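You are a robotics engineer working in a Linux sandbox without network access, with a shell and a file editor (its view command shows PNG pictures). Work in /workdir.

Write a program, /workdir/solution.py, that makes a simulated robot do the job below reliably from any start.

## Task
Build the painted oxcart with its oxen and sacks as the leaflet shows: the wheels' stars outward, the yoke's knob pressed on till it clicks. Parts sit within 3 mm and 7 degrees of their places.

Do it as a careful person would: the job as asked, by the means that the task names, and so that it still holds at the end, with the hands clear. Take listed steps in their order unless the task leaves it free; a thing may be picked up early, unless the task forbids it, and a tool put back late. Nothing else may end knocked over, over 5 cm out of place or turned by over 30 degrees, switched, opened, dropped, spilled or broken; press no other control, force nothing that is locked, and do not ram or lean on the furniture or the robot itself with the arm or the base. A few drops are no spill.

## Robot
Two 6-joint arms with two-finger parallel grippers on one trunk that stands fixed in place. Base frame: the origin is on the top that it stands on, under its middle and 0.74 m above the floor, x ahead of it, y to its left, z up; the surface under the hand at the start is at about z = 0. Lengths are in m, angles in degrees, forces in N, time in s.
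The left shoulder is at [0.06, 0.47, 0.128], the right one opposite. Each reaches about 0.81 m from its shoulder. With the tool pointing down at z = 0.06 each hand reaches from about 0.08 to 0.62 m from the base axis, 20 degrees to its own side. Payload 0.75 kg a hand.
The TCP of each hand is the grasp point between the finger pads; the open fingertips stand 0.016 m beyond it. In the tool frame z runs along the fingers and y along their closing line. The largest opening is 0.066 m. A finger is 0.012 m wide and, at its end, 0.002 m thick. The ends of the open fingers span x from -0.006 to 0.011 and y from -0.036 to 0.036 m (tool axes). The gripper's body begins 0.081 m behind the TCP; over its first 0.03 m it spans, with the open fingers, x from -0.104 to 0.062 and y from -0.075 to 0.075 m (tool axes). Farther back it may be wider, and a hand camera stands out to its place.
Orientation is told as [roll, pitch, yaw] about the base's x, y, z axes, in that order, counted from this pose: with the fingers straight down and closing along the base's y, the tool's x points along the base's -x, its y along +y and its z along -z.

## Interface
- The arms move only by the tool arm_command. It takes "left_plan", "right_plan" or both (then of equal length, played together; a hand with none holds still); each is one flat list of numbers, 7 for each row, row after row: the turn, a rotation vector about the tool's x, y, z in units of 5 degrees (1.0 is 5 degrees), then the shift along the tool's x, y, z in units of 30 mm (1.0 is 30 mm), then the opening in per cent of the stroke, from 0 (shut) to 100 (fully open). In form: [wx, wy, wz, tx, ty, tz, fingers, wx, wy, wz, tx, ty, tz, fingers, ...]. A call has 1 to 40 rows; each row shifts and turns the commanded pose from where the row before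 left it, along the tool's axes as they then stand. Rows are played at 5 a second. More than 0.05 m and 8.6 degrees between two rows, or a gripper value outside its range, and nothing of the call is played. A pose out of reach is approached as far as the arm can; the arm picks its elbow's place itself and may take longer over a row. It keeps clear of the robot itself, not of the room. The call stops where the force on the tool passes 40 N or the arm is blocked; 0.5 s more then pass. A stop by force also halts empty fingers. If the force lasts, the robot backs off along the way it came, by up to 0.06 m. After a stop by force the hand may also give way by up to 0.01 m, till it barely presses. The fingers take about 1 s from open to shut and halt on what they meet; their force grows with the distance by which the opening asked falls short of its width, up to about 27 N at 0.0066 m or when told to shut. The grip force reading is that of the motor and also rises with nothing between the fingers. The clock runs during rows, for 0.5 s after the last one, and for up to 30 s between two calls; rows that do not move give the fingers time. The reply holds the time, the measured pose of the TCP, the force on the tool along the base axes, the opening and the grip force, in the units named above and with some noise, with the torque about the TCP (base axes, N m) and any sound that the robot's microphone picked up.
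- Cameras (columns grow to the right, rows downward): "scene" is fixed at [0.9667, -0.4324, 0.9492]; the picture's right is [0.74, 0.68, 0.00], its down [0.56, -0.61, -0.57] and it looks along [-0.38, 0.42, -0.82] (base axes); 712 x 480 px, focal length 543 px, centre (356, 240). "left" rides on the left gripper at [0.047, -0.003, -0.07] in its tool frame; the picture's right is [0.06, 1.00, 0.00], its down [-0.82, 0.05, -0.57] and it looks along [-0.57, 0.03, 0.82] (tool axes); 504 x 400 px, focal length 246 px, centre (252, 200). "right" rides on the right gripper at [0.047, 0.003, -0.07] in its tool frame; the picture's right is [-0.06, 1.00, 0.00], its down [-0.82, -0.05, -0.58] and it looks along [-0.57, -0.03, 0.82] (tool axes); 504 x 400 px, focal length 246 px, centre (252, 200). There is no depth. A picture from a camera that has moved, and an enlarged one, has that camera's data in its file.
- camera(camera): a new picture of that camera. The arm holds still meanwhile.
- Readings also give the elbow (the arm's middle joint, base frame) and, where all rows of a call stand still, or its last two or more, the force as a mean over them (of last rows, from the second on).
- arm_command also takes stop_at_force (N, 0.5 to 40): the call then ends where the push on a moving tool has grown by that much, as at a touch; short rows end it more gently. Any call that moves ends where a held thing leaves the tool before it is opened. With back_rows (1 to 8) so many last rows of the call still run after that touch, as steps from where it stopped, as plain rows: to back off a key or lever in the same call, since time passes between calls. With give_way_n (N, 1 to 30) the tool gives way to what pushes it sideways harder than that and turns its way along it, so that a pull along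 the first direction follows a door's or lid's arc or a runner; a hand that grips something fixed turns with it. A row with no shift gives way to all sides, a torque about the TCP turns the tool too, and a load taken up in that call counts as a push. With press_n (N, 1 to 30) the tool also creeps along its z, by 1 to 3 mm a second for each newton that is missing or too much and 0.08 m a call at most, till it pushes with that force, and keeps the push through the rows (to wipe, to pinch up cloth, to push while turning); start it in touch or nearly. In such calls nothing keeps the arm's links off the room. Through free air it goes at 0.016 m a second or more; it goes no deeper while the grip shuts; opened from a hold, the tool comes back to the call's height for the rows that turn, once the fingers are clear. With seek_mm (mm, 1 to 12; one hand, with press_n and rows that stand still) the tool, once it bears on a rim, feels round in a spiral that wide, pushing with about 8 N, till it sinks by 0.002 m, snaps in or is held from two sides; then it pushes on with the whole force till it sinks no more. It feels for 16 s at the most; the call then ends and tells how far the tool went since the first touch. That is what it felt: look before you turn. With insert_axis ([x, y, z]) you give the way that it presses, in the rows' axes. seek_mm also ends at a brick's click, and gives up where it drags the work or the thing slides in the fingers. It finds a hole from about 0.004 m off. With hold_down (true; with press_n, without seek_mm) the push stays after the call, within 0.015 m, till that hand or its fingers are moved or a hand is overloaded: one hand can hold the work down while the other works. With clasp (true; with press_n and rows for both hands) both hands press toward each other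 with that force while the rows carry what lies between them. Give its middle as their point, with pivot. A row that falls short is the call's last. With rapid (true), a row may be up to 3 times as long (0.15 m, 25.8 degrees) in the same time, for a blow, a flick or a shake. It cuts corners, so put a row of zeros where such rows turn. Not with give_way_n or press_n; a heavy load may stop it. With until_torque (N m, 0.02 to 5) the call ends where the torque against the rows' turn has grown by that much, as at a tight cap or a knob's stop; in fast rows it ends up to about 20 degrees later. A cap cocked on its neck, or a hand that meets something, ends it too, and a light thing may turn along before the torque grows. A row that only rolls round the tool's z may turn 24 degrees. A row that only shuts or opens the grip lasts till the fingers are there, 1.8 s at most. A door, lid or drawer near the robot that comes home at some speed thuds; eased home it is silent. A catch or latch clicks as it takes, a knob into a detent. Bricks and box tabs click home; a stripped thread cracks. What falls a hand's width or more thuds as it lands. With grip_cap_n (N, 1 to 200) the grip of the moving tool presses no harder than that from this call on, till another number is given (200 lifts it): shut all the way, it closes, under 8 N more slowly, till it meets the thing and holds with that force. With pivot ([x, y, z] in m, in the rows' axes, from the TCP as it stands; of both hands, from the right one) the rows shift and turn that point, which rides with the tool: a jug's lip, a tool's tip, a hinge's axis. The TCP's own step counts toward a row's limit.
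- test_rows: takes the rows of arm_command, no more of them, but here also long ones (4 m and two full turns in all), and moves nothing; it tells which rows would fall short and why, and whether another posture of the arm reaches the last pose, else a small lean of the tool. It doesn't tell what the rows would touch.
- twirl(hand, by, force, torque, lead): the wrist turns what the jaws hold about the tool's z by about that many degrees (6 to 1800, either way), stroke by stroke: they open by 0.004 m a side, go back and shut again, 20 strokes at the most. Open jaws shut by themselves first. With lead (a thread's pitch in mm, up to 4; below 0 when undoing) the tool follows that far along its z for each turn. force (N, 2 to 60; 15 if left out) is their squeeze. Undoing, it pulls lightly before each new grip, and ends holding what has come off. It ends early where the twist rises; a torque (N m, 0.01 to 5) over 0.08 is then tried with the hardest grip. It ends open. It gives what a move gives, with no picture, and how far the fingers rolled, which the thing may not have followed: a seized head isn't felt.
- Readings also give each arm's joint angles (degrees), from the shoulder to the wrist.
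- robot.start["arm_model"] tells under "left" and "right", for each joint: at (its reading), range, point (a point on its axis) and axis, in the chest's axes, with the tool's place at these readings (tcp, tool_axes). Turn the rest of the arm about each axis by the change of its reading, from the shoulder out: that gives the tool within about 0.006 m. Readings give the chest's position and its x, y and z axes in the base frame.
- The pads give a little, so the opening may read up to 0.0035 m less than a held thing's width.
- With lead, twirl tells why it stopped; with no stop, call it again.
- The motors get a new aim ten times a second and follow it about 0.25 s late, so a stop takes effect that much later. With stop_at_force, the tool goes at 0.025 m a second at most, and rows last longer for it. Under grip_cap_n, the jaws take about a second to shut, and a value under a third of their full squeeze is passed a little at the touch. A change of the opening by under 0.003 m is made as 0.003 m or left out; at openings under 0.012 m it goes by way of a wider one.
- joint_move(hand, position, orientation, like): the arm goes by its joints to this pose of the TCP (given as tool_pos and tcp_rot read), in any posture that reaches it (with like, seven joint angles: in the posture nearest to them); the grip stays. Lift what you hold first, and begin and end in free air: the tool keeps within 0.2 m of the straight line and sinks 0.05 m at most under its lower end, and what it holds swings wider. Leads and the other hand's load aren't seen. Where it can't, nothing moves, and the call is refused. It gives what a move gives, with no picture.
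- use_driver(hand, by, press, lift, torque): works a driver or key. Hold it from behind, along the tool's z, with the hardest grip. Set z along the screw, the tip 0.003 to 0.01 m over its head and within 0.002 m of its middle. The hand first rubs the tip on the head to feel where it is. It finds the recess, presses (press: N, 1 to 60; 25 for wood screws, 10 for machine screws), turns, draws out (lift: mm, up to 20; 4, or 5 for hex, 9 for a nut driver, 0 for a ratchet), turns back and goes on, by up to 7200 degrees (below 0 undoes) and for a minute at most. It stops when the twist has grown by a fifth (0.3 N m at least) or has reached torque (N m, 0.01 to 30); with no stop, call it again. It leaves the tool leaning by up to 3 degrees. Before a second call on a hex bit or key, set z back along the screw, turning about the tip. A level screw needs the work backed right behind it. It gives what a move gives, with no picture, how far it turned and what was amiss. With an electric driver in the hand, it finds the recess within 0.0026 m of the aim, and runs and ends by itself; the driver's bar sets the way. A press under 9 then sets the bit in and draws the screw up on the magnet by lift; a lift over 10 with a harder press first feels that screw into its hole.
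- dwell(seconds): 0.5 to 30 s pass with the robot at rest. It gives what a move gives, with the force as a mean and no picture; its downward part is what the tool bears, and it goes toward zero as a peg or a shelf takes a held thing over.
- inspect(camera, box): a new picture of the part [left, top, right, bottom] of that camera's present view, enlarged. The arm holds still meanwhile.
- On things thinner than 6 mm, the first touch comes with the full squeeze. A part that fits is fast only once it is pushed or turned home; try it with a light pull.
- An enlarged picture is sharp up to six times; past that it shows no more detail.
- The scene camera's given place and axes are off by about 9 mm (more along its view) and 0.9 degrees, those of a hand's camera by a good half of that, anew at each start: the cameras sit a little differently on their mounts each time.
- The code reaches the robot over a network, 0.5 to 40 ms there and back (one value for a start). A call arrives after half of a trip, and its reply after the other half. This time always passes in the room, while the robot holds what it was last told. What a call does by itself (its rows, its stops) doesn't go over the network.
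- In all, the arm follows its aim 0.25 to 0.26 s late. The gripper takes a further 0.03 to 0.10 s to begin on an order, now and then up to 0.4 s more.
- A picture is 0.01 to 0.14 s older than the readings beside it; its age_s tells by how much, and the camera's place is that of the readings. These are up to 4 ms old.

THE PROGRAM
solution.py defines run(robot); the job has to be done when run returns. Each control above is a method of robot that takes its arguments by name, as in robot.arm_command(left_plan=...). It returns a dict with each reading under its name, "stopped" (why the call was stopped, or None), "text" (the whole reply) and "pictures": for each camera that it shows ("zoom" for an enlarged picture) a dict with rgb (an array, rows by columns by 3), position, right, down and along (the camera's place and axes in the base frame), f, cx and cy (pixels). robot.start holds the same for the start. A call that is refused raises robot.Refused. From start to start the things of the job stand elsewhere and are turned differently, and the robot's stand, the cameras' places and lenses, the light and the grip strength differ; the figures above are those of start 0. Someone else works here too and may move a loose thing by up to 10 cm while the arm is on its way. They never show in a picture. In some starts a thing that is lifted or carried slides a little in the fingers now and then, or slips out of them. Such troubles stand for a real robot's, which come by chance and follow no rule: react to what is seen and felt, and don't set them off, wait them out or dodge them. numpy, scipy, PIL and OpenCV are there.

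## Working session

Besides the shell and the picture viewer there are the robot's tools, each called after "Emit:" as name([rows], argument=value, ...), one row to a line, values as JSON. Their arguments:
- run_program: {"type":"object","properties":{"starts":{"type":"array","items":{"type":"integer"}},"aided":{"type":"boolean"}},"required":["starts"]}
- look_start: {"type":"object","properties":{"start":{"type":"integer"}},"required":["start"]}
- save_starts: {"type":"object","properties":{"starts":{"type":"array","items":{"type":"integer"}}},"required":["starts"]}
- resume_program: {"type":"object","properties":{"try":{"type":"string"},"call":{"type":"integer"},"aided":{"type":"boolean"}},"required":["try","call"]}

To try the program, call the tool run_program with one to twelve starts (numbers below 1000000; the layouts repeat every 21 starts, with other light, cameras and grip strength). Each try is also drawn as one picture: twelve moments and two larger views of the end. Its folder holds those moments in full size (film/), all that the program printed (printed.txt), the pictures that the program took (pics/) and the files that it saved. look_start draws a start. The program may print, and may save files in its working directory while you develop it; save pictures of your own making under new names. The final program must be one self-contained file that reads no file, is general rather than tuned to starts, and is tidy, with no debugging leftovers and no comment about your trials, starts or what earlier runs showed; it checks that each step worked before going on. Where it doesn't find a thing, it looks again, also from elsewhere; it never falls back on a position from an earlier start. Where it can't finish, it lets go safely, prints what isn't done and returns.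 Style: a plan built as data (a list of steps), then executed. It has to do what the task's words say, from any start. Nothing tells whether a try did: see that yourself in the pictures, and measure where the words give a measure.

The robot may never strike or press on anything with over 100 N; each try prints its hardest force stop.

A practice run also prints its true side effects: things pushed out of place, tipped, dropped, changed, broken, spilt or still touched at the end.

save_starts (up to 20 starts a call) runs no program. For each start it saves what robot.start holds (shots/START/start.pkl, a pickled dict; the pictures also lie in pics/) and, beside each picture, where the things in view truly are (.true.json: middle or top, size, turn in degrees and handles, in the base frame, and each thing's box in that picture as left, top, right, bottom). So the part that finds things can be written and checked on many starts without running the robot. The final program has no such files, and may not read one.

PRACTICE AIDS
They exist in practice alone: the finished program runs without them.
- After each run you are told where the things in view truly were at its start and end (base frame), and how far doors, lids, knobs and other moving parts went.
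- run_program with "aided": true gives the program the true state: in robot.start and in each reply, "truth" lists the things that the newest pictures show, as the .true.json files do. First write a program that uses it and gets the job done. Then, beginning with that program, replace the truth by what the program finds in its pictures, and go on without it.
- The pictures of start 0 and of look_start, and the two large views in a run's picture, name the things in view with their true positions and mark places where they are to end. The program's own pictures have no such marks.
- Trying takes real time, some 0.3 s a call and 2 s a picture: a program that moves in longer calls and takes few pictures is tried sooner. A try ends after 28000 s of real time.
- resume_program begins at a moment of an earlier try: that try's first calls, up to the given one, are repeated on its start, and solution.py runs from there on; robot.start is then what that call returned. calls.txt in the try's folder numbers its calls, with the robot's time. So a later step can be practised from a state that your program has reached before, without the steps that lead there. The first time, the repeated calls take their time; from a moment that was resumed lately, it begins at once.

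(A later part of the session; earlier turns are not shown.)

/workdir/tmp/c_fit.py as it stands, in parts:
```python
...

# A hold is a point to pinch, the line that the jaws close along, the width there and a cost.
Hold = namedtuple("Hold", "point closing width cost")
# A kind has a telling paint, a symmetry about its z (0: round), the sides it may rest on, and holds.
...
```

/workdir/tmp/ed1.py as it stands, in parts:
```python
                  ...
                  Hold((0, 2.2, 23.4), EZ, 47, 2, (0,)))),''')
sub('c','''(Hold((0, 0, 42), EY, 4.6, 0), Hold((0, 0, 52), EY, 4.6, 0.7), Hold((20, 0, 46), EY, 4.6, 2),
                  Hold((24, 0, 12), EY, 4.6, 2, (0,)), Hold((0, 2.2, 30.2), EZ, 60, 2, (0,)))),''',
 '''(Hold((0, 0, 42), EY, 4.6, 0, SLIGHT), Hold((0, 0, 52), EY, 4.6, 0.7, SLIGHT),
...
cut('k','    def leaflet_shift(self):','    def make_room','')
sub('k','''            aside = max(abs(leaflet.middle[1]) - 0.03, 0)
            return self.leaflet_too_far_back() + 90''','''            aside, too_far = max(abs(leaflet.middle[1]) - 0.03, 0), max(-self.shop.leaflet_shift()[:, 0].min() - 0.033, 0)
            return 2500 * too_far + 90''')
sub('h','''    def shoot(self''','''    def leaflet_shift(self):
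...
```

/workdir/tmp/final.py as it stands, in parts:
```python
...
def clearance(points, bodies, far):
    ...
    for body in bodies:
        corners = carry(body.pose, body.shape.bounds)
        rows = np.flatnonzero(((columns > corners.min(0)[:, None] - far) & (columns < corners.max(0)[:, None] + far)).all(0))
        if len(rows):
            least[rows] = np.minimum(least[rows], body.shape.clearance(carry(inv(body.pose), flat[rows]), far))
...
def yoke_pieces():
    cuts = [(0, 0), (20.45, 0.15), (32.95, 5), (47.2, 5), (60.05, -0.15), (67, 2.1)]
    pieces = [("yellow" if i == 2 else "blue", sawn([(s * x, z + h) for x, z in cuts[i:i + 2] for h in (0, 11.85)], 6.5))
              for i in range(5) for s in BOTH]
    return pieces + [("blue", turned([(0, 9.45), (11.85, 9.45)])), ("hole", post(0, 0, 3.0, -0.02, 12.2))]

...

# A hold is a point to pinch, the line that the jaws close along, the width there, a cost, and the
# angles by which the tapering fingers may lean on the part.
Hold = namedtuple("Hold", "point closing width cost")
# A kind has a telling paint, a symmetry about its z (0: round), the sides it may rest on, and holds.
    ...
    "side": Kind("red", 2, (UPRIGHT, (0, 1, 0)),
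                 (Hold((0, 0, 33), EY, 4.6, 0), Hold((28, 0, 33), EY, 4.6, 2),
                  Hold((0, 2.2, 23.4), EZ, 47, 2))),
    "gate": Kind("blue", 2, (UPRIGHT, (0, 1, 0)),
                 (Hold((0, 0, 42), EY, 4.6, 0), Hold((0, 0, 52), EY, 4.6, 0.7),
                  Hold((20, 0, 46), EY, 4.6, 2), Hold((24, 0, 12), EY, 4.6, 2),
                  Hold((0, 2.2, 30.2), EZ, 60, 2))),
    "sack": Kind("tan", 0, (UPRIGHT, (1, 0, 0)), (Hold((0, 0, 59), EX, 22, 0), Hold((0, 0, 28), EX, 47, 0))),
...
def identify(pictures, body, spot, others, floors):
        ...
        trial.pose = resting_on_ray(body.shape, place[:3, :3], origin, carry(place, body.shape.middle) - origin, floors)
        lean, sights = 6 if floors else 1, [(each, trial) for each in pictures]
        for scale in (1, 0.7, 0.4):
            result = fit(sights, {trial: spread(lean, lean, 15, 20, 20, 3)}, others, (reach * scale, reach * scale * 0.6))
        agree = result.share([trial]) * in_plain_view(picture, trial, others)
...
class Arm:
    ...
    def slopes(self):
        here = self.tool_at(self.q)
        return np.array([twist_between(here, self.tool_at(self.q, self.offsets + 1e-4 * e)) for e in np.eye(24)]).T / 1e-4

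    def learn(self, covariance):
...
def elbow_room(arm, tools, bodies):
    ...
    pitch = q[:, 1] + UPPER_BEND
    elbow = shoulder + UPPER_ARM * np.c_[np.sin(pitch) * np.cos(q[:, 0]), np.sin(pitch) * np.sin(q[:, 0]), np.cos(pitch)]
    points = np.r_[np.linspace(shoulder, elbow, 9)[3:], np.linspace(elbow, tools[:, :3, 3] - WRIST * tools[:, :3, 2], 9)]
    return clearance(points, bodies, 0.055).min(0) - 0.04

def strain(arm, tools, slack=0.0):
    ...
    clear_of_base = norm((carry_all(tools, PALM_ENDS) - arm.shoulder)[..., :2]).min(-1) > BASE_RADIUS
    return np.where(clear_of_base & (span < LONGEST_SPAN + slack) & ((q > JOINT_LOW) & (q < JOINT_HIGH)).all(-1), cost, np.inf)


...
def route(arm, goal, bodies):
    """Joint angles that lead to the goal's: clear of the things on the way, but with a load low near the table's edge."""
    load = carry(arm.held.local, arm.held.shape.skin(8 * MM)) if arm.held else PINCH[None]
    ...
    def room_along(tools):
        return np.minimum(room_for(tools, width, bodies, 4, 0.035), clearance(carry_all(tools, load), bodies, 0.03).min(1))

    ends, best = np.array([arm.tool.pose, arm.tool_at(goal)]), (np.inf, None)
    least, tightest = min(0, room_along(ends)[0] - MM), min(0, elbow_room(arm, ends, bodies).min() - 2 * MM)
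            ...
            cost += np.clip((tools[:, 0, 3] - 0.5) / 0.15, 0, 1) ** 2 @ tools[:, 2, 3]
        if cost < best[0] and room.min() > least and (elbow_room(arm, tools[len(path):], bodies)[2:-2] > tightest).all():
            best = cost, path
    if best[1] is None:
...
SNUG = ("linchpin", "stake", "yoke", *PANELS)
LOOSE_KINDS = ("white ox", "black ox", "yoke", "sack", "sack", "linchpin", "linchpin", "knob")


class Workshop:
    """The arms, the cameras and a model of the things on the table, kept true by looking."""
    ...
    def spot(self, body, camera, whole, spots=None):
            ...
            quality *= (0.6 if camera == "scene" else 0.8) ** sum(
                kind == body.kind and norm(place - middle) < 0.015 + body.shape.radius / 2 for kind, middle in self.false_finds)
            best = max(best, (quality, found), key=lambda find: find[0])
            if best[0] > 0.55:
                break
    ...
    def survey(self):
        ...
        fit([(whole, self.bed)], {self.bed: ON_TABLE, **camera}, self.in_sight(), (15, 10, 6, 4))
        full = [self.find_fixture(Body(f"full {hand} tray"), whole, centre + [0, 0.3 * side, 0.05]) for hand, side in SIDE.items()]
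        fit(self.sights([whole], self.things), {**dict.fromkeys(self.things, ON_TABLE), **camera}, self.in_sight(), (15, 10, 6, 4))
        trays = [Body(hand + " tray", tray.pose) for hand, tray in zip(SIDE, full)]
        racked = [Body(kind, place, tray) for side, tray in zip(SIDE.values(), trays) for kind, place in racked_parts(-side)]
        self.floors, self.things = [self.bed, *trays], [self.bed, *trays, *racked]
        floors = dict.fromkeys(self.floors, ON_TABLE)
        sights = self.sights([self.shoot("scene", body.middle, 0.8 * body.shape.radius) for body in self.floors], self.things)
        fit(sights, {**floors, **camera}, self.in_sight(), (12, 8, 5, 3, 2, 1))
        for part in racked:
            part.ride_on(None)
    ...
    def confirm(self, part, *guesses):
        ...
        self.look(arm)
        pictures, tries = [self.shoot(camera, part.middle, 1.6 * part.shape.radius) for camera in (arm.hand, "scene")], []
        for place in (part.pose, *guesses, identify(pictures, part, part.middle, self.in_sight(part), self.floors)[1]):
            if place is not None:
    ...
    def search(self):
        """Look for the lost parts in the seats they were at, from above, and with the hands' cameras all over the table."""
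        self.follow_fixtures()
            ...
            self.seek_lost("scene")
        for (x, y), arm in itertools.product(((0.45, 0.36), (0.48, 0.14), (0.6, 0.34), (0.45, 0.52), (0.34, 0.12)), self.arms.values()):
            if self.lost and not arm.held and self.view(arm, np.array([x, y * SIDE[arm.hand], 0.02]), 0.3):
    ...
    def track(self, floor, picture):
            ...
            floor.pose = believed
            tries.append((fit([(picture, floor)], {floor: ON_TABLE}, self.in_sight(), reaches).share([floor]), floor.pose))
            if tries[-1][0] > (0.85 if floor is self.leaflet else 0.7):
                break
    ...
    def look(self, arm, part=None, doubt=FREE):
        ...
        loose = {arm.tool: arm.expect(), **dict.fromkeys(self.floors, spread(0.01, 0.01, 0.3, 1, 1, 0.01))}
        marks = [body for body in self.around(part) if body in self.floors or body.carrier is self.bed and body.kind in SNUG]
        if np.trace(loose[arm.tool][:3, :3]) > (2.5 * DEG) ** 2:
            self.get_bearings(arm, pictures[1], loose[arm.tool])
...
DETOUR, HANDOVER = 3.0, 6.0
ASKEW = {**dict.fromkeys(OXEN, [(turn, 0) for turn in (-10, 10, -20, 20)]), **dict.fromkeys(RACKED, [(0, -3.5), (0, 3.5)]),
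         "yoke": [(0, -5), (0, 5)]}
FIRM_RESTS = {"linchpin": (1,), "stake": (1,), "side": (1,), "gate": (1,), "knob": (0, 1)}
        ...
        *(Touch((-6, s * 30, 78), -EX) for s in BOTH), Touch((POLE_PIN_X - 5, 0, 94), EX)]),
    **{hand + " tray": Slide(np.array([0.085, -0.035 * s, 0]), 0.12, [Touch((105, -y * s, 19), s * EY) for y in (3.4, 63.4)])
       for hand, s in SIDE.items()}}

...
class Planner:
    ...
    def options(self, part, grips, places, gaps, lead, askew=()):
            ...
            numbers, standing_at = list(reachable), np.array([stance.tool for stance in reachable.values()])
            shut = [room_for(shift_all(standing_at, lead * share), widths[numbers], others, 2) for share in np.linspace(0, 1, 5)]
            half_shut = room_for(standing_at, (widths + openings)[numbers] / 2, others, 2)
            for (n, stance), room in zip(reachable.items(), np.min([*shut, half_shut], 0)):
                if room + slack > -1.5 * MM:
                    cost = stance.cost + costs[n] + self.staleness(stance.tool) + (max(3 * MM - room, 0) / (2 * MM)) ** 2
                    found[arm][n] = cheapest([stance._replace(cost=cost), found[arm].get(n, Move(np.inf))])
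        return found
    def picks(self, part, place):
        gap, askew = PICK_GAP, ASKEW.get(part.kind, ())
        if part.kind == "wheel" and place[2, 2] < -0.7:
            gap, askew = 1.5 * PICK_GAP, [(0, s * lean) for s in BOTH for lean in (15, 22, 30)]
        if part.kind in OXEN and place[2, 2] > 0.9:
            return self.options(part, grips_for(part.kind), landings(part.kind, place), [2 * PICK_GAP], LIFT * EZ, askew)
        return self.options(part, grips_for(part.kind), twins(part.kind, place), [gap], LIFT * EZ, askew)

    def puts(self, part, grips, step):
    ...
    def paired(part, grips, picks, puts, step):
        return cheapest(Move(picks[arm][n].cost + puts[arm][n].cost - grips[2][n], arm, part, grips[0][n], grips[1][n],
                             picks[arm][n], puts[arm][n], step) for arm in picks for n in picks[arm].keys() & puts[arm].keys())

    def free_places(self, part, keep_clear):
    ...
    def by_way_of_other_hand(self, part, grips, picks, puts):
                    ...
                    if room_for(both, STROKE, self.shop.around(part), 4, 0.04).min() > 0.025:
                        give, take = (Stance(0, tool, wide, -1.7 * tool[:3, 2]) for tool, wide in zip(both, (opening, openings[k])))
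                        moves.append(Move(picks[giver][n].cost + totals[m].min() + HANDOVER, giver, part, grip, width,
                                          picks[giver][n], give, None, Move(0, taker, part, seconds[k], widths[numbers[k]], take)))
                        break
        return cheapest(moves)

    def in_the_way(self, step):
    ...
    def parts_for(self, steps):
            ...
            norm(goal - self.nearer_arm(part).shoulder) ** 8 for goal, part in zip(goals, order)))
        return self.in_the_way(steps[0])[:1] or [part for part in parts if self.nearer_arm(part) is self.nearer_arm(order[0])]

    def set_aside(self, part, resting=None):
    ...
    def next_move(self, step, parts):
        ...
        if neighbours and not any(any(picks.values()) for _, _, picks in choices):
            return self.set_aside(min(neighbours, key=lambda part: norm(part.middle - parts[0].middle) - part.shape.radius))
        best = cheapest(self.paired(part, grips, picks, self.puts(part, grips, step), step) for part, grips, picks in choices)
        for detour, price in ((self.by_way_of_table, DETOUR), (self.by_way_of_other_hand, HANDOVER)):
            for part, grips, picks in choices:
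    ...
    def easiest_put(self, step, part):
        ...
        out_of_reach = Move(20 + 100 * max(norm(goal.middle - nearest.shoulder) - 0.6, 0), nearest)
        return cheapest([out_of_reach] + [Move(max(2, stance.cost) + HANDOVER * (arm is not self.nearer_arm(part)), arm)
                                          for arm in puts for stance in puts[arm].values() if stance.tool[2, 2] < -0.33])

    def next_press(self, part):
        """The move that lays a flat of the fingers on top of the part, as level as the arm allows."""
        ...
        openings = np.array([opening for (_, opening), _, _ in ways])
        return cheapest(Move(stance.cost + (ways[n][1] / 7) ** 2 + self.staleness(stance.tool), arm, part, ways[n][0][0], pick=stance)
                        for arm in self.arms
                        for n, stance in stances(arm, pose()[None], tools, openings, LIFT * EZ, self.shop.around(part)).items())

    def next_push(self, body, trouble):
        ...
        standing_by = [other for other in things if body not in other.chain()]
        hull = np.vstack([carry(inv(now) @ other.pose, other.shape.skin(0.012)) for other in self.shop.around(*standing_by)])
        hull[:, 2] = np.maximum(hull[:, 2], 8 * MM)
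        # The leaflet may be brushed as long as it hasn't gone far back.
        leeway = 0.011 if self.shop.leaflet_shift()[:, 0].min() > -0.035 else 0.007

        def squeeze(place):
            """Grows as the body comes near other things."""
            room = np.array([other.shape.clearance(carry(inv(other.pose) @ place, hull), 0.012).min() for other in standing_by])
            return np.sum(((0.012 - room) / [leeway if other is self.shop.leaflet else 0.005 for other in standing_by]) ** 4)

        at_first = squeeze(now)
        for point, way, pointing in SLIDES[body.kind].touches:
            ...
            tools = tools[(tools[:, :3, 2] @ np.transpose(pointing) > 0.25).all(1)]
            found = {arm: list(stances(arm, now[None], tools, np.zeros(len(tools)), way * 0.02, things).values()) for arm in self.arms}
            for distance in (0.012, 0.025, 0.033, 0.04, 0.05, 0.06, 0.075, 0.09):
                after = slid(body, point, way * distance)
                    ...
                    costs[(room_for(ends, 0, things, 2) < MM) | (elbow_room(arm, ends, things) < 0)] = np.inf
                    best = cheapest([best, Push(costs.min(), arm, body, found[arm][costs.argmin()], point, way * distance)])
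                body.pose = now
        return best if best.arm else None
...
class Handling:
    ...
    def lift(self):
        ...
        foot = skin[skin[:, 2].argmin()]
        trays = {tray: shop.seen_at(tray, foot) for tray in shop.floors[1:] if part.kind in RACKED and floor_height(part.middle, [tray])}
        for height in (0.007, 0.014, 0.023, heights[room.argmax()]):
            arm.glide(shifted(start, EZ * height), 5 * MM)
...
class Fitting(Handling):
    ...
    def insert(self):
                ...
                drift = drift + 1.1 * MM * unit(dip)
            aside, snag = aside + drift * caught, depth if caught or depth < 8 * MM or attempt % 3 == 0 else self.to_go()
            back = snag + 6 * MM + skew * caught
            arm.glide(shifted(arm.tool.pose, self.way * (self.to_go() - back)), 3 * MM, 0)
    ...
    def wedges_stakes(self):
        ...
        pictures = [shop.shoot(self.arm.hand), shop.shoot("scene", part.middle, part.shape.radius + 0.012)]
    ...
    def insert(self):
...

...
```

```bash
cd /workdir; cp -r src tmp/src_040pre; cat > tmp/ed8.py <<'E'
from ed import *
sub('b',"""        corners = carry(body.pose, body.shape.bounds)
        rows = np.flatnonzero(((columns > corners.min(0)[:, None] - far) & (columns < corners.max(0)[:, None] + far)).all(0))
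""","""        corners = carry(body.pose, body.shape.bounds)[..., None]
        rows = np.flatnonzero(((columns > corners.min(0) - far) & (columns < corners.max(0) + far)).all(0))
""")
sub('c',"""    pieces = [("yellow" if i == 2 else "blue", sawn([(s * x, z + h) for x, z in cuts[i:i + 2] for h in (0, 11.85)], 6.5))
""","""    pieces = [("yellow" if i == 2 else "blue",
               sawn([(s * x, z + h) for x, z in cuts[i:i + 2] for h in (0, 11.85)], 6.5))
""")
sub('c',"""# A hold is a point to pinch, the line that the jaws close along, the width there, a cost, and the
# angles by which the tapering fingers may lean on the part.
""","""# A hold is a point to pinch, the line that the jaws close along, the width there and a cost.
""")
sub('c',"""                 (Hold((0, 0, 33), EY, 4.6, 0), Hold((28, 0, 33), EY, 4.6, 2),
                  Hold((0, 2.2, 23.4), EZ, 47, 2))),""","""                 (Hold((0, 0, 33), EY, 4.6, 0), Hold((28, 0, 33), EY, 4.6, 2), Hold((0, 2.2, 23.4), EZ, 47, 2))),""")
sub('c',"""                 (Hold((0, 0, 42), EY, 4.6, 0), Hold((0, 0, 52), EY, 4.6, 0.7),
                  Hold((20, 0, 46), EY, 4.6, 2), Hold((24, 0, 12), EY, 4.6, 2),
                  Hold((0, 2.2, 30.2), EZ, 60, 2))),""","""                 (Hold((0, 0, 42), EY, 4.6, 0), Hold((0, 0, 52), EY, 4.6, 0.7), Hold((20, 0, 46), EY, 4.6, 2),
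                  Hold((24, 0, 12), EY, 4.6, 2), Hold((0, 2.2, 30.2), EZ, 60, 2))),""")
sub('e',"""        lean, sights = 6 if floors else 1, [(each, trial) for each in pictures]
""","""        lean, sights = 6 if floors else 1, [(each, trial) for each in pictures]
        loose = {trial: spread(lean, lean, 15, 20, 20, 3)}
""")
sub('e',"fit(sights, {trial: spread(lean, lean, 15, 20, 20, 3)}, others,","fit(sights, loose, others,")
sub('f',"""        here = self.tool_at(self.q)
        return np.array([twist_between(here, self.tool_at(self.q, self.offsets + 1e-4 * e)) for e in np.eye(24)]).T / 1e-4
""","""        here, varied = self.tool_at(self.q), self.offsets + 1e-4 * np.eye(24)
        return np.array([twist_between(here, self.tool_at(self.q, offsets)) for offsets in varied]).T / 1e-4
""")
sub('g',"""    elbow = shoulder + UPPER_ARM * np.c_[np.sin(pitch) * np.cos(q[:, 0]), np.sin(pitch) * np.sin(q[:, 0]), np.cos(pitch)]
    points = np.r_[np.linspace(shoulder, elbow, 9)[3:], np.linspace(elbow, tools[:, :3, 3] - WRIST * tools[:, :3, 2], 9)]
""","""    upper = np.c_[np.sin(pitch) * np.cos(q[:, 0]), np.sin(pitch) * np.sin(q[:, 0]), np.cos(pitch)]
    elbow, wrist = shoulder + UPPER_ARM * upper, tools[:, :3, 3] - WRIST * tools[:, :3, 2]
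    points = np.r_[np.linspace(shoulder, elbow, 9)[3:], np.linspace(elbow, wrist, 9)]
""")
sub('g',"""    return np.where(clear_of_base & (span < LONGEST_SPAN + slack) & ((q > JOINT_LOW) & (q < JOINT_HIGH)).all(-1), cost, np.inf)
""","""    in_reach = (span < LONGEST_SPAN + slack) & ((q > JOINT_LOW) & (q < JOINT_HIGH)).all(-1)
    return np.where(clear_of_base & in_reach, cost, np.inf)
""")
sub('g',"""Joint angles that lead to the goal's: clear of the things on the way, but with a load low near the table's edge.""",
"""Joint angles that lead to the goal's: clear of all things, but with a load low near the table's edge.""")
sub('g',"""        return np.minimum(room_for(tools, width, bodies, 4, 0.035), clearance(carry_all(tools, load), bodies, 0.03).min(1))
""","""        return np.minimum(room_for(tools, width, bodies, 4, 0.035),
                          clearance(carry_all(tools, load), bodies, 0.03).min(1))
""")
sub('g',"""        if cost < best[0] and room.min() > least and (elbow_room(arm, tools[len(path):], bodies)[2:-2] > tightest).all():
""","""        if (cost < best[0] and room.min() > least
                and (elbow_room(arm, tools[len(path):], bodies)[2:-2] > tightest).all()):
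""")
sub('h',"""                kind == body.kind and norm(place - middle) < 0.015 + body.shape.radius / 2 for kind, middle in self.false_finds)
""","""                kind == body.kind and norm(place - middle) < 0.015 + body.shape.radius / 2
                for kind, middle in self.false_finds)
""")
sub('h',"""centre + [0, 0.3 * side, 0.05]) for hand, side in SIDE.items()]
        fit(self.sights([whole], self.things), {**dict.fromkeys(self.things, ON_TABLE), **camera}, self.in_sight(), (15, 10, 6, 4))
""","""centre + [0, 0.3 * side, 0.05])
                for hand, side in SIDE.items()]
        loose = {**dict.fromkeys(self.things, ON_TABLE), **camera}
        fit(self.sights([whole], self.things), loose, self.in_sight(), (15, 10, 6, 4))
""")
sub('h',"""in zip(SIDE.values(), trays) for kind, place in racked_parts(-side)]""","""in zip(SIDE.values(), trays)
                  for kind, place in racked_parts(-side)]""")
sub('h',"""        floors = dict.fromkeys(self.floors, ON_TABLE)
        sights = self.sights([self.shoot("scene", body.middle, 0.8 * body.shape.radius) for body in self.floors], self.things)
        fit(sights, {**floors, **camera}, self.in_sight(), (12, 8, 5, 3, 2, 1))
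""","""        loose = {**dict.fromkeys(self.floors, ON_TABLE), **camera}
        pictures = [self.shoot("scene", body.middle, 0.8 * body.shape.radius) for body in self.floors]
        fit(self.sights(pictures, self.things), loose, self.in_sight(), (12, 8, 5, 3, 2, 1))
""")
sub('h',"""        pictures, tries = [self.shoot(camera, part.middle, 1.6 * part.shape.radius) for camera in (arm.hand, "scene")], []
""","""        pictures = [self.shoot(camera, part.middle, 1.6 * part.shape.radius) for camera in (arm.hand, "scene")]
        tries = []
""")
sub('h',"""Look for the lost parts in the seats they were at, from above, and with the hands' cameras all over the table.""",
"""Look for the lost parts in the seats they were at, from above, and with the hands' cameras all round.""")
sub('h',"""itertools.product(((0.45, 0.36), (0.48, 0.14), (0.6, 0.34), (0.45, 0.52), (0.34, 0.12)), self.arms.values())""","""itertools.product(SEARCH_SPOTS, self.arms.values())""")
sub('h',""""linchpin", "linchpin", "knob")
""",""""linchpin", "linchpin", "knob")
# Where a hand's camera is pointed, on its own side, to cover the table.
SEARCH_SPOTS = ((0.45, 0.36), (0.48, 0.14), (0.6, 0.34), (0.45, 0.52), (0.34, 0.12))
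""")
sub('h',"""            tries.append((fit([(picture, floor)], {floor: ON_TABLE}, self.in_sight(), reaches).share([floor]), floor.pose))
""","""            result = fit([(picture, floor)], {floor: ON_TABLE}, self.in_sight(), reaches)
            tries.append((result.share([floor]), floor.pose))
""")
sub('h',"""        marks = [body for body in self.around(part) if body in""","""        marks = [body for body in self.around(part)
                 if body in""")
sub('i',"""(-10, 10, -20, 20)]), **dict.fromkeys(RACKED, [(0, -3.5), (0, 3.5)]),
         "yoke\"""","""(-10, 10, -20, 20)]),
         **dict.fromkeys(RACKED, [(0, -3.5), (0, 3.5)]), "yoke\"""")
sub('i',"""0.12, [Touch((105, -y * s, 19), s * EY) for y in (3.4, 63.4)])
       for hand""","""0.12,
                             [Touch((105, -y * s, 19), s * EY) for y in (3.4, 63.4)]) for hand""")
sub('i',"""others, 2) for share in np.linspace(0, 1, 5)]""","""others, 2)
                    for share in np.linspace(0, 1, 5)]""")
sub('i',"""                    cost = stance.cost + costs[n] + self.staleness(stance.tool) + (max(3 * MM - room, 0) / (2 * MM)) ** 2
""","""                    tightness = (max(3 * MM - room, 0) / (2 * MM)) ** 2
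                    cost = stance.cost + costs[n] + self.staleness(stance.tool) + tightness
""")
sub('i',"""        gap, askew = PICK_GAP, ASKEW.get(part.kind, ())
""","""        places, gap, askew = twins(part.kind, place), PICK_GAP, ASKEW.get(part.kind, ())
""")
sub('i',"""            return self.options(part, grips_for(part.kind), landings(part.kind, place), [2 * PICK_GAP], LIFT * EZ, askew)
        return self.options(part, grips_for(part.kind), twins(part.kind, place), [gap], LIFT * EZ, askew)
""","""            places, gap = landings(part.kind, place), 2 * PICK_GAP
        return self.options(part, grips_for(part.kind), places, [gap], LIFT * EZ, askew)
""")
sub('i',"""puts[arm][n], step) for arm in picks for n""","""puts[arm][n], step)
                        for arm in picks for n""")
sub('i',"""                        give, take = (Stance(0, tool, wide, -1.7 * tool[:3, 2]) for tool, wide in zip(both, (opening, openings[k])))
                        moves.append(Move(picks[giver][n].cost + totals[m].min() + HANDOVER, giver, part, grip, width,
                                          picks[giver][n], give, None, Move(0, taker, part, seconds[k], widths[numbers[k]], take)))
""","""                        give, take = (Stance(0, tool, wide, -1.7 * tool[:3, 2])
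                                      for tool, wide in zip(both, (opening, openings[k])))
                        receiver = Move(0, taker, part, seconds[k], widths[numbers[k]], take)
                        moves.append(Move(picks[giver][n].cost + totals[m].min() + HANDOVER, giver, part, grip, width,
                                          picks[giver][n], give, None, receiver))
""")
sub('i',"""        return self.in_the_way(steps[0])[:1] or [part for part in parts if self.nearer_arm(part) is self.nearer_arm(order[0])]
""","""        arm = self.nearer_arm(order[0])
        return self.in_the_way(steps[0])[:1] or [part for part in parts if self.nearer_arm(part) is arm]
""".replace("        arm = self.nearer_arm(order[0])\n","").replace("""[part for part in parts if self.nearer_arm(part) is arm]""","""[
            part for part in parts if self.nearer_arm(part) is self.nearer_arm(order[0])]"""))
sub('i',"""            return self.set_aside(min(neighbours, key=lambda part: norm(part.middle - parts[0].middle) - part.shape.radius))
        best = cheapest(self.paired(part, grips, picks, self.puts(part, grips, step), step) for part, grips, picks in choices)
""","""            nearest = min(neighbours, key=lambda part: norm(part.middle - parts[0].middle) - part.shape.radius)
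            return self.set_aside(nearest)
        best = cheapest(self.paired(part, grips, picks, self.puts(part, grips, step), step)
                        for part, grips, picks in choices)
""")
sub('i',"""        return cheapest([out_of_reach] + [Move(max(2, stance.cost) + HANDOVER * (arm is not self.nearer_arm(part)), arm)
                                          for arm in puts for stance in puts[arm].values() if stance.tool[2, 2] < -0.33])
""","""        return cheapest([out_of_reach] + [
            Move(max(2, stance.cost) + HANDOVER * (arm is not self.nearer_arm(part)), arm)
            for arm in puts for stance in puts[arm].values() if stance.tool[2, 2] < -0.33])
""")
sub('i',"""        return cheapest(Move(stance.cost + (ways[n][1] / 7) ** 2 + self.staleness(stance.tool), arm, part, ways[n][0][0], pick=stance)
                        for arm in self.arms
                        for n, stance in stances(arm, pose()[None], tools, openings, LIFT * EZ, self.shop.around(part)).items())
""","""        others, moves = self.shop.around(part), []
        for arm in self.arms:
            for n, stance in stances(arm, pose()[None], tools, openings, LIFT * EZ, others).items():
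                (flat, _), slope, _ = ways[n]
                cost = stance.cost + (slope / 7) ** 2 + self.staleness(stance.tool)
                moves.append(Move(cost, arm, part, flat, pick=stance))
        return cheapest(moves)
""")
sub('i',"""other.shape.skin(0.012)) for other in self.shop.around(*standing_by)])""","""other.shape.skin(0.012))
                          for other in self.shop.around(*standing_by)])""")
sub('i',"""else 0.007

""","""else 0.007
        leeways = [leeway if other is self.shop.leaflet else 0.005 for other in standing_by]

""")
sub('i',"""0.012).min() for other in standing_by])
            return np.sum(((0.012 - room) / [leeway if other is self.shop.leaflet else 0.005 for other in standing_by]) ** 4)
""","""0.012).min()
                             for other in standing_by])
            return np.sum(((0.012 - room) / leeways) ** 4)
""")
sub('i',"""way * 0.02, things).values()) for arm in self.arms}""","""way * 0.02, things).values())
                     for arm in self.arms}""")
sub('i',"""                    best = cheapest([best, Push(costs.min(), arm, body, found[arm][costs.argmin()], point, way * distance)])
""","""                    push = Push(costs.min(), arm, body, found[arm][costs.argmin()], point, way * distance)
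                    best = cheapest([best, push])
""")
sub('j',"""for tray in shop.floors[1:] if part.kind in RACKED""","""for tray in shop.floors[1:]
                 if part.kind in RACKED""")
sub('j',"""            aside, snag = aside + drift * caught, depth if caught or depth < 8 * MM or attempt % 3 == 0 else self.to_go()
""","""            aside = aside + drift * caught
            snag = depth if caught or depth < 8 * MM or attempt % 3 == 0 else self.to_go()
""")
sub('j',"""if body.kind == "stake"), key=lambda""","""if body.kind == "stake"),
                        key=lambda""")
sub('j',"""            fit(shop.sights(pictures, [trial]), {trial: spread(4, 4, 1, 0.7, 0.7, 2)}, shop.in_sight(stake), (4, 2.5, 1.5))
""","""            loose = {trial: spread(4, 4, 1, 0.7, 0.7, 2)}
            fit(shop.sights(pictures, [trial]), loose, shop.in_sight(stake), (4, 2.5, 1.5))
""")
sub('j',"""            lowest = carry(inv(self.shop.bed.pose @ self.step.place) @ self.part.pose, self.part.shape.points)[:, 2].min()
""","""            from_seat = inv(self.shop.bed.pose @ self.step.place) @ self.part.pose
            lowest = carry(from_seat, self.part.shape.points)[:, 2].min()
""")
sub('k',"""        return [step for step in PLAN if step.name not in self.placed or self""","""        return [step for step in PLAN
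                if step.name not in self.placed or self""")
sub('k',"""            aside, too_far = max(abs(leaflet.middle[1]) - 0.03, 0), max(farthest - self.shop.leaflet_shift()[:, 0].min(), 0)
""","""            aside = max(abs(leaflet.middle[1]) - 0.03, 0)
            too_far = max(farthest - self.shop.leaflet_shift()[:, 0].min(), 0)
""")
sub('k',"""        shop = self.shop
        return norm(shop.leaflet_shift()).max() > 0.044 and self.slide(shop.leaflet, lambda: 1000 * norm(shop.leaflet_shift()).max())
""","""        def out_of_place():
            return norm(self.shop.leaflet_shift()).max() / MM

        return out_of_place() > 44 and self.slide(self.shop.leaflet, out_of_place)
""")
E
PYTHONPATH=. python3 tmp/ed8.py; python3 -c "
import build;s=build.build(final=True);open('tmp/final.py','w').write(s);compile(s,'f','exec')"; awk 'length>120{print FNR": "$0}' tmp/final.py; cat tmp/o1.txt tmp/o2.txt | cut -c1-250
```

```text
0  H8 sacR0+1> l(-33,-2) b(-75,1) b(4,-33) whiR7+1> lf32 59
10  l(-11,-89) l(-25,-0) b(-90,-5) b(-12,1) whiR2+0> blaL3+0> l(-9,89) lf30 52
```

```bash
cd /workdir; cat tmp/e13.py; python3 build.py tmp/e13.py
```

```text
PLAN[:]=[s for s in PLAN if s.name in ('front left stake','rear left stake','left side','front sack','white ox')]
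_run=run
def run(robot):
    import traceback
    robot=Spy(robot);made=[];init=Builder.__init__
    Builder.__init__=lambda s,r:(made.append(s),init(s,r))[1]
    try:_run(robot)
    except Exception: note('! crash',traceback.format_exc());print(traceback.format_exc()[-300:])
    shop=made[0].shop;dump('end',shop,shop.shoot('scene',shop.bed.middle,.16),DEV['truth']);note('end',time.time()-DEV['t0'])
2554 lines
```

Emit:
run_program(starts=[51], aided=true)

```text
start 51: the program ran to its end; ended at 753 s after 721 calls; force stops 0; side effects: none; picture: runs/040_start51/film.png
truly, at the start (base frame, m): oxcart bed middle [0.532, -0.032, 0.056], turned 88.0 degrees; oxcart wheel middle [0.437, -0.399, 0.061], turned -95.0 degrees; linchpin middle [0.385, -0.358, 0.025], turned 88.0 degrees; grooved stake middle [0.547, -0.344, 0.045], turned 85.0 degrees; grooved stake middle [0.552, -0.284, 0.045], turned 85.0 degrees; cart side middle [0.443, -0.326, 0.034], turned 175.0 degrees; cart gate middle [0.411, -0.223, 0.04], turned 85.0 degrees; toy coffee sack middle [0.475, -0.246, 0.044], turned 118.0 degrees; white ox middle [0.655, -0.268, 0.05], turned -17.0 degrees; oxcart wheel middle [0.465, 0.409, 0.061], turned -88.0 degrees; linchpin middle [0.636, 0.408, 0.025], turned 84.0 degrees; grooved stake middle [0.57, 0.345, 0.045], turned 90.0 degrees; grooved stake middle [0.57, 0.285, 0.045], turned 90.0 degrees; cart side middle [0.465, 0.335, 0.034], turned -180.0 degrees; cart gate middle [0.425, 0.235, 0.04], turned 90.0 degrees; toy coffee sack middle [0.499, 0.209, 0.044], turned 128.0 degrees
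truly, at the end (base frame, m): oxcart bed middle [0.481, -0.026, 0.056], turned 95.0 degrees; oxcart wheel middle [0.437, -0.399, 0.061], turned -97.0 degrees; linchpin middle [0.385, -0.358, 0.025], turned 88.0 degrees; grooved stake middle [0.547, -0.344, 0.045], turned 85.0 degrees; grooved stake middle [0.552, -0.284, 0.045], turned 85.0 degrees; cart side middle [0.443, -0.326, 0.034], turned 175.0 degrees; cart gate middle [0.411, -0.223, 0.04], turned 85.0 degrees; toy coffee sack middle [0.433, -0.032, 0.126], turned 159.0 degrees; white ox middle [0.572, -0.057, 0.057], turned 96.0 degrees; oxcart wheel middle [0.465, 0.409, 0.061], turned -89.0 degrees; linchpin middle [0.636, 0.408, 0.025], turned 84.0 degrees; grooved stake middle [0.344, 0.001, 0.112], turned 3.0 degrees; grooved stake middle [0.46, 0.012, 0.112], turned 96.0 degrees; cart side middle [0.403, 0.006, 0.116], turned 6.0 degrees; cart gate middle [0.425, 0.235, 0.04], turned 90.0 degrees; toy coffee sack middle [0.499, 0.209, 0.044], turned 128.0 degrees
The oxcart is built.
```

```bash
cd /workdir; ./T 40 51 | cut -c1-200; cat tmp/o1.txt tmp/o2.txt | cut -c1-330
```

```text
== 040_start51 <93 L12 ! lost linchpin> <pleaflet> <pleaflet> <pbed> <239 L24 ! blocked>
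578 L56 PUT white ox STOP white ox R 4.25: 1.1 => 1d -1.0 -0.8 0.8
633 L63 PUT white ox R 0.53: 0.3 => 0d 0.0 0.8 -0.3 <682 L68 ! sack [-48.05 -1.06 92.06]> <pleaflet> <721 L69 end 1044.88>
0  H8 sacR0+1> l(-33,-2) b(-75,1) b(4,-33) whiR7+1> lf32 59
1  l(-8,-90) l(-25,-1) b(-90,3) b(-25,-3) whiR0+0> knoL1+0> l(-2,90) lf25 64
2  l(-33,-1) b(-75,3) b(3,-40)yok6@42,1,5 yokR5+1 lf32 51
Traceback (most recent call last):
  File "/workdir/tmp/t3.py", line 41, in <module>
    t=time.time();print(f,sim(load(f'tmp/lay{f}.pkl')[0]),round(time.time()-t),flush=True)
                          ~~~^^^^^^^^^^^^^^^^^^^^^^^^^^^^
  File "/workdir/tmp/t3.py", line 17, in sim
    if not any(a.held for a in P.arms) and parts[0].kind==s.kind:
                                           ~~~~~^^^
IndexError: list index out of range
10  l(-11,-89) l(-25,-0) b(-90,-5) b(-12,1) whiR2+0> blaL3+0> l(-9,89) lf30 52
11  l(-13,-89) l(-11,-89) t(-0,-40) b(-75,-2) b(-11,-59) b(-12,1) clear b(-1,-40)whi28@47,5,-1 whiR6+0> blaL2+0> b(1,60)yok30@47,1,-1 yokR0+0> yokR4+6 knoL4+4 l(-11,89) l(-7,90) lf19 175
12  l(-8,-75) l(-25,-0) b(-90,-2) b(-10,-74) whiR1+0> knoL2+0> l(-10,74) lf32 68
13  l(-20,-88) l(-16,-73) b(-57,19) b(-19,-57) b(-33,5) b(3,40)sta4@42,1,176 b(-2,-25)sid8@42,5,176 b(6,90)gat17@42,2,176 b(-4,-60)gat5@43,11,176 b(4,-33)sac6@44,8,-172 b(3,-60)whi8@44,5,-177 b(-15,58)bla8@46,2,-165 blaL4+3 l(7,90) l(7,75) lf12 111
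14  l(-8,-49) l(-25,1) b(-73,-16) b(-10,49) b(-2,25)bla8@40,0,-176 blaL0+0> knoL0+0> l(13,48) lf22 117
15  l(-33,-1) b(-75,8) whiR9+2 yokR4+4 knoL2+0> lf32 44
16  l(-33,-4) l(6,-60) b(-90,0) b(-25,-4) whiR1+0> blaL0+1> yokR5+5 l(-5,60) lf30 60
17  l(-33,-1) b(-75,-3) lf32 21
19  l(-49,-9) l(-2,-50) b(-89,11) b(-40,-1) b(6,-60) whiR10+1> blaL1+0> b(1,-12)yok8@43,2,6 yokR5+4 knoL1+0> l(-10,49) lf37 80
```

```bash
cd /workdir; cp -r src tmp/src_041; python3 build.py tmp/e9.py; (./py tmp/t3.py 4 5 6 7 8 9 > tmp/o1.txt 2>&1 &)
```

```text
2554 lines
```

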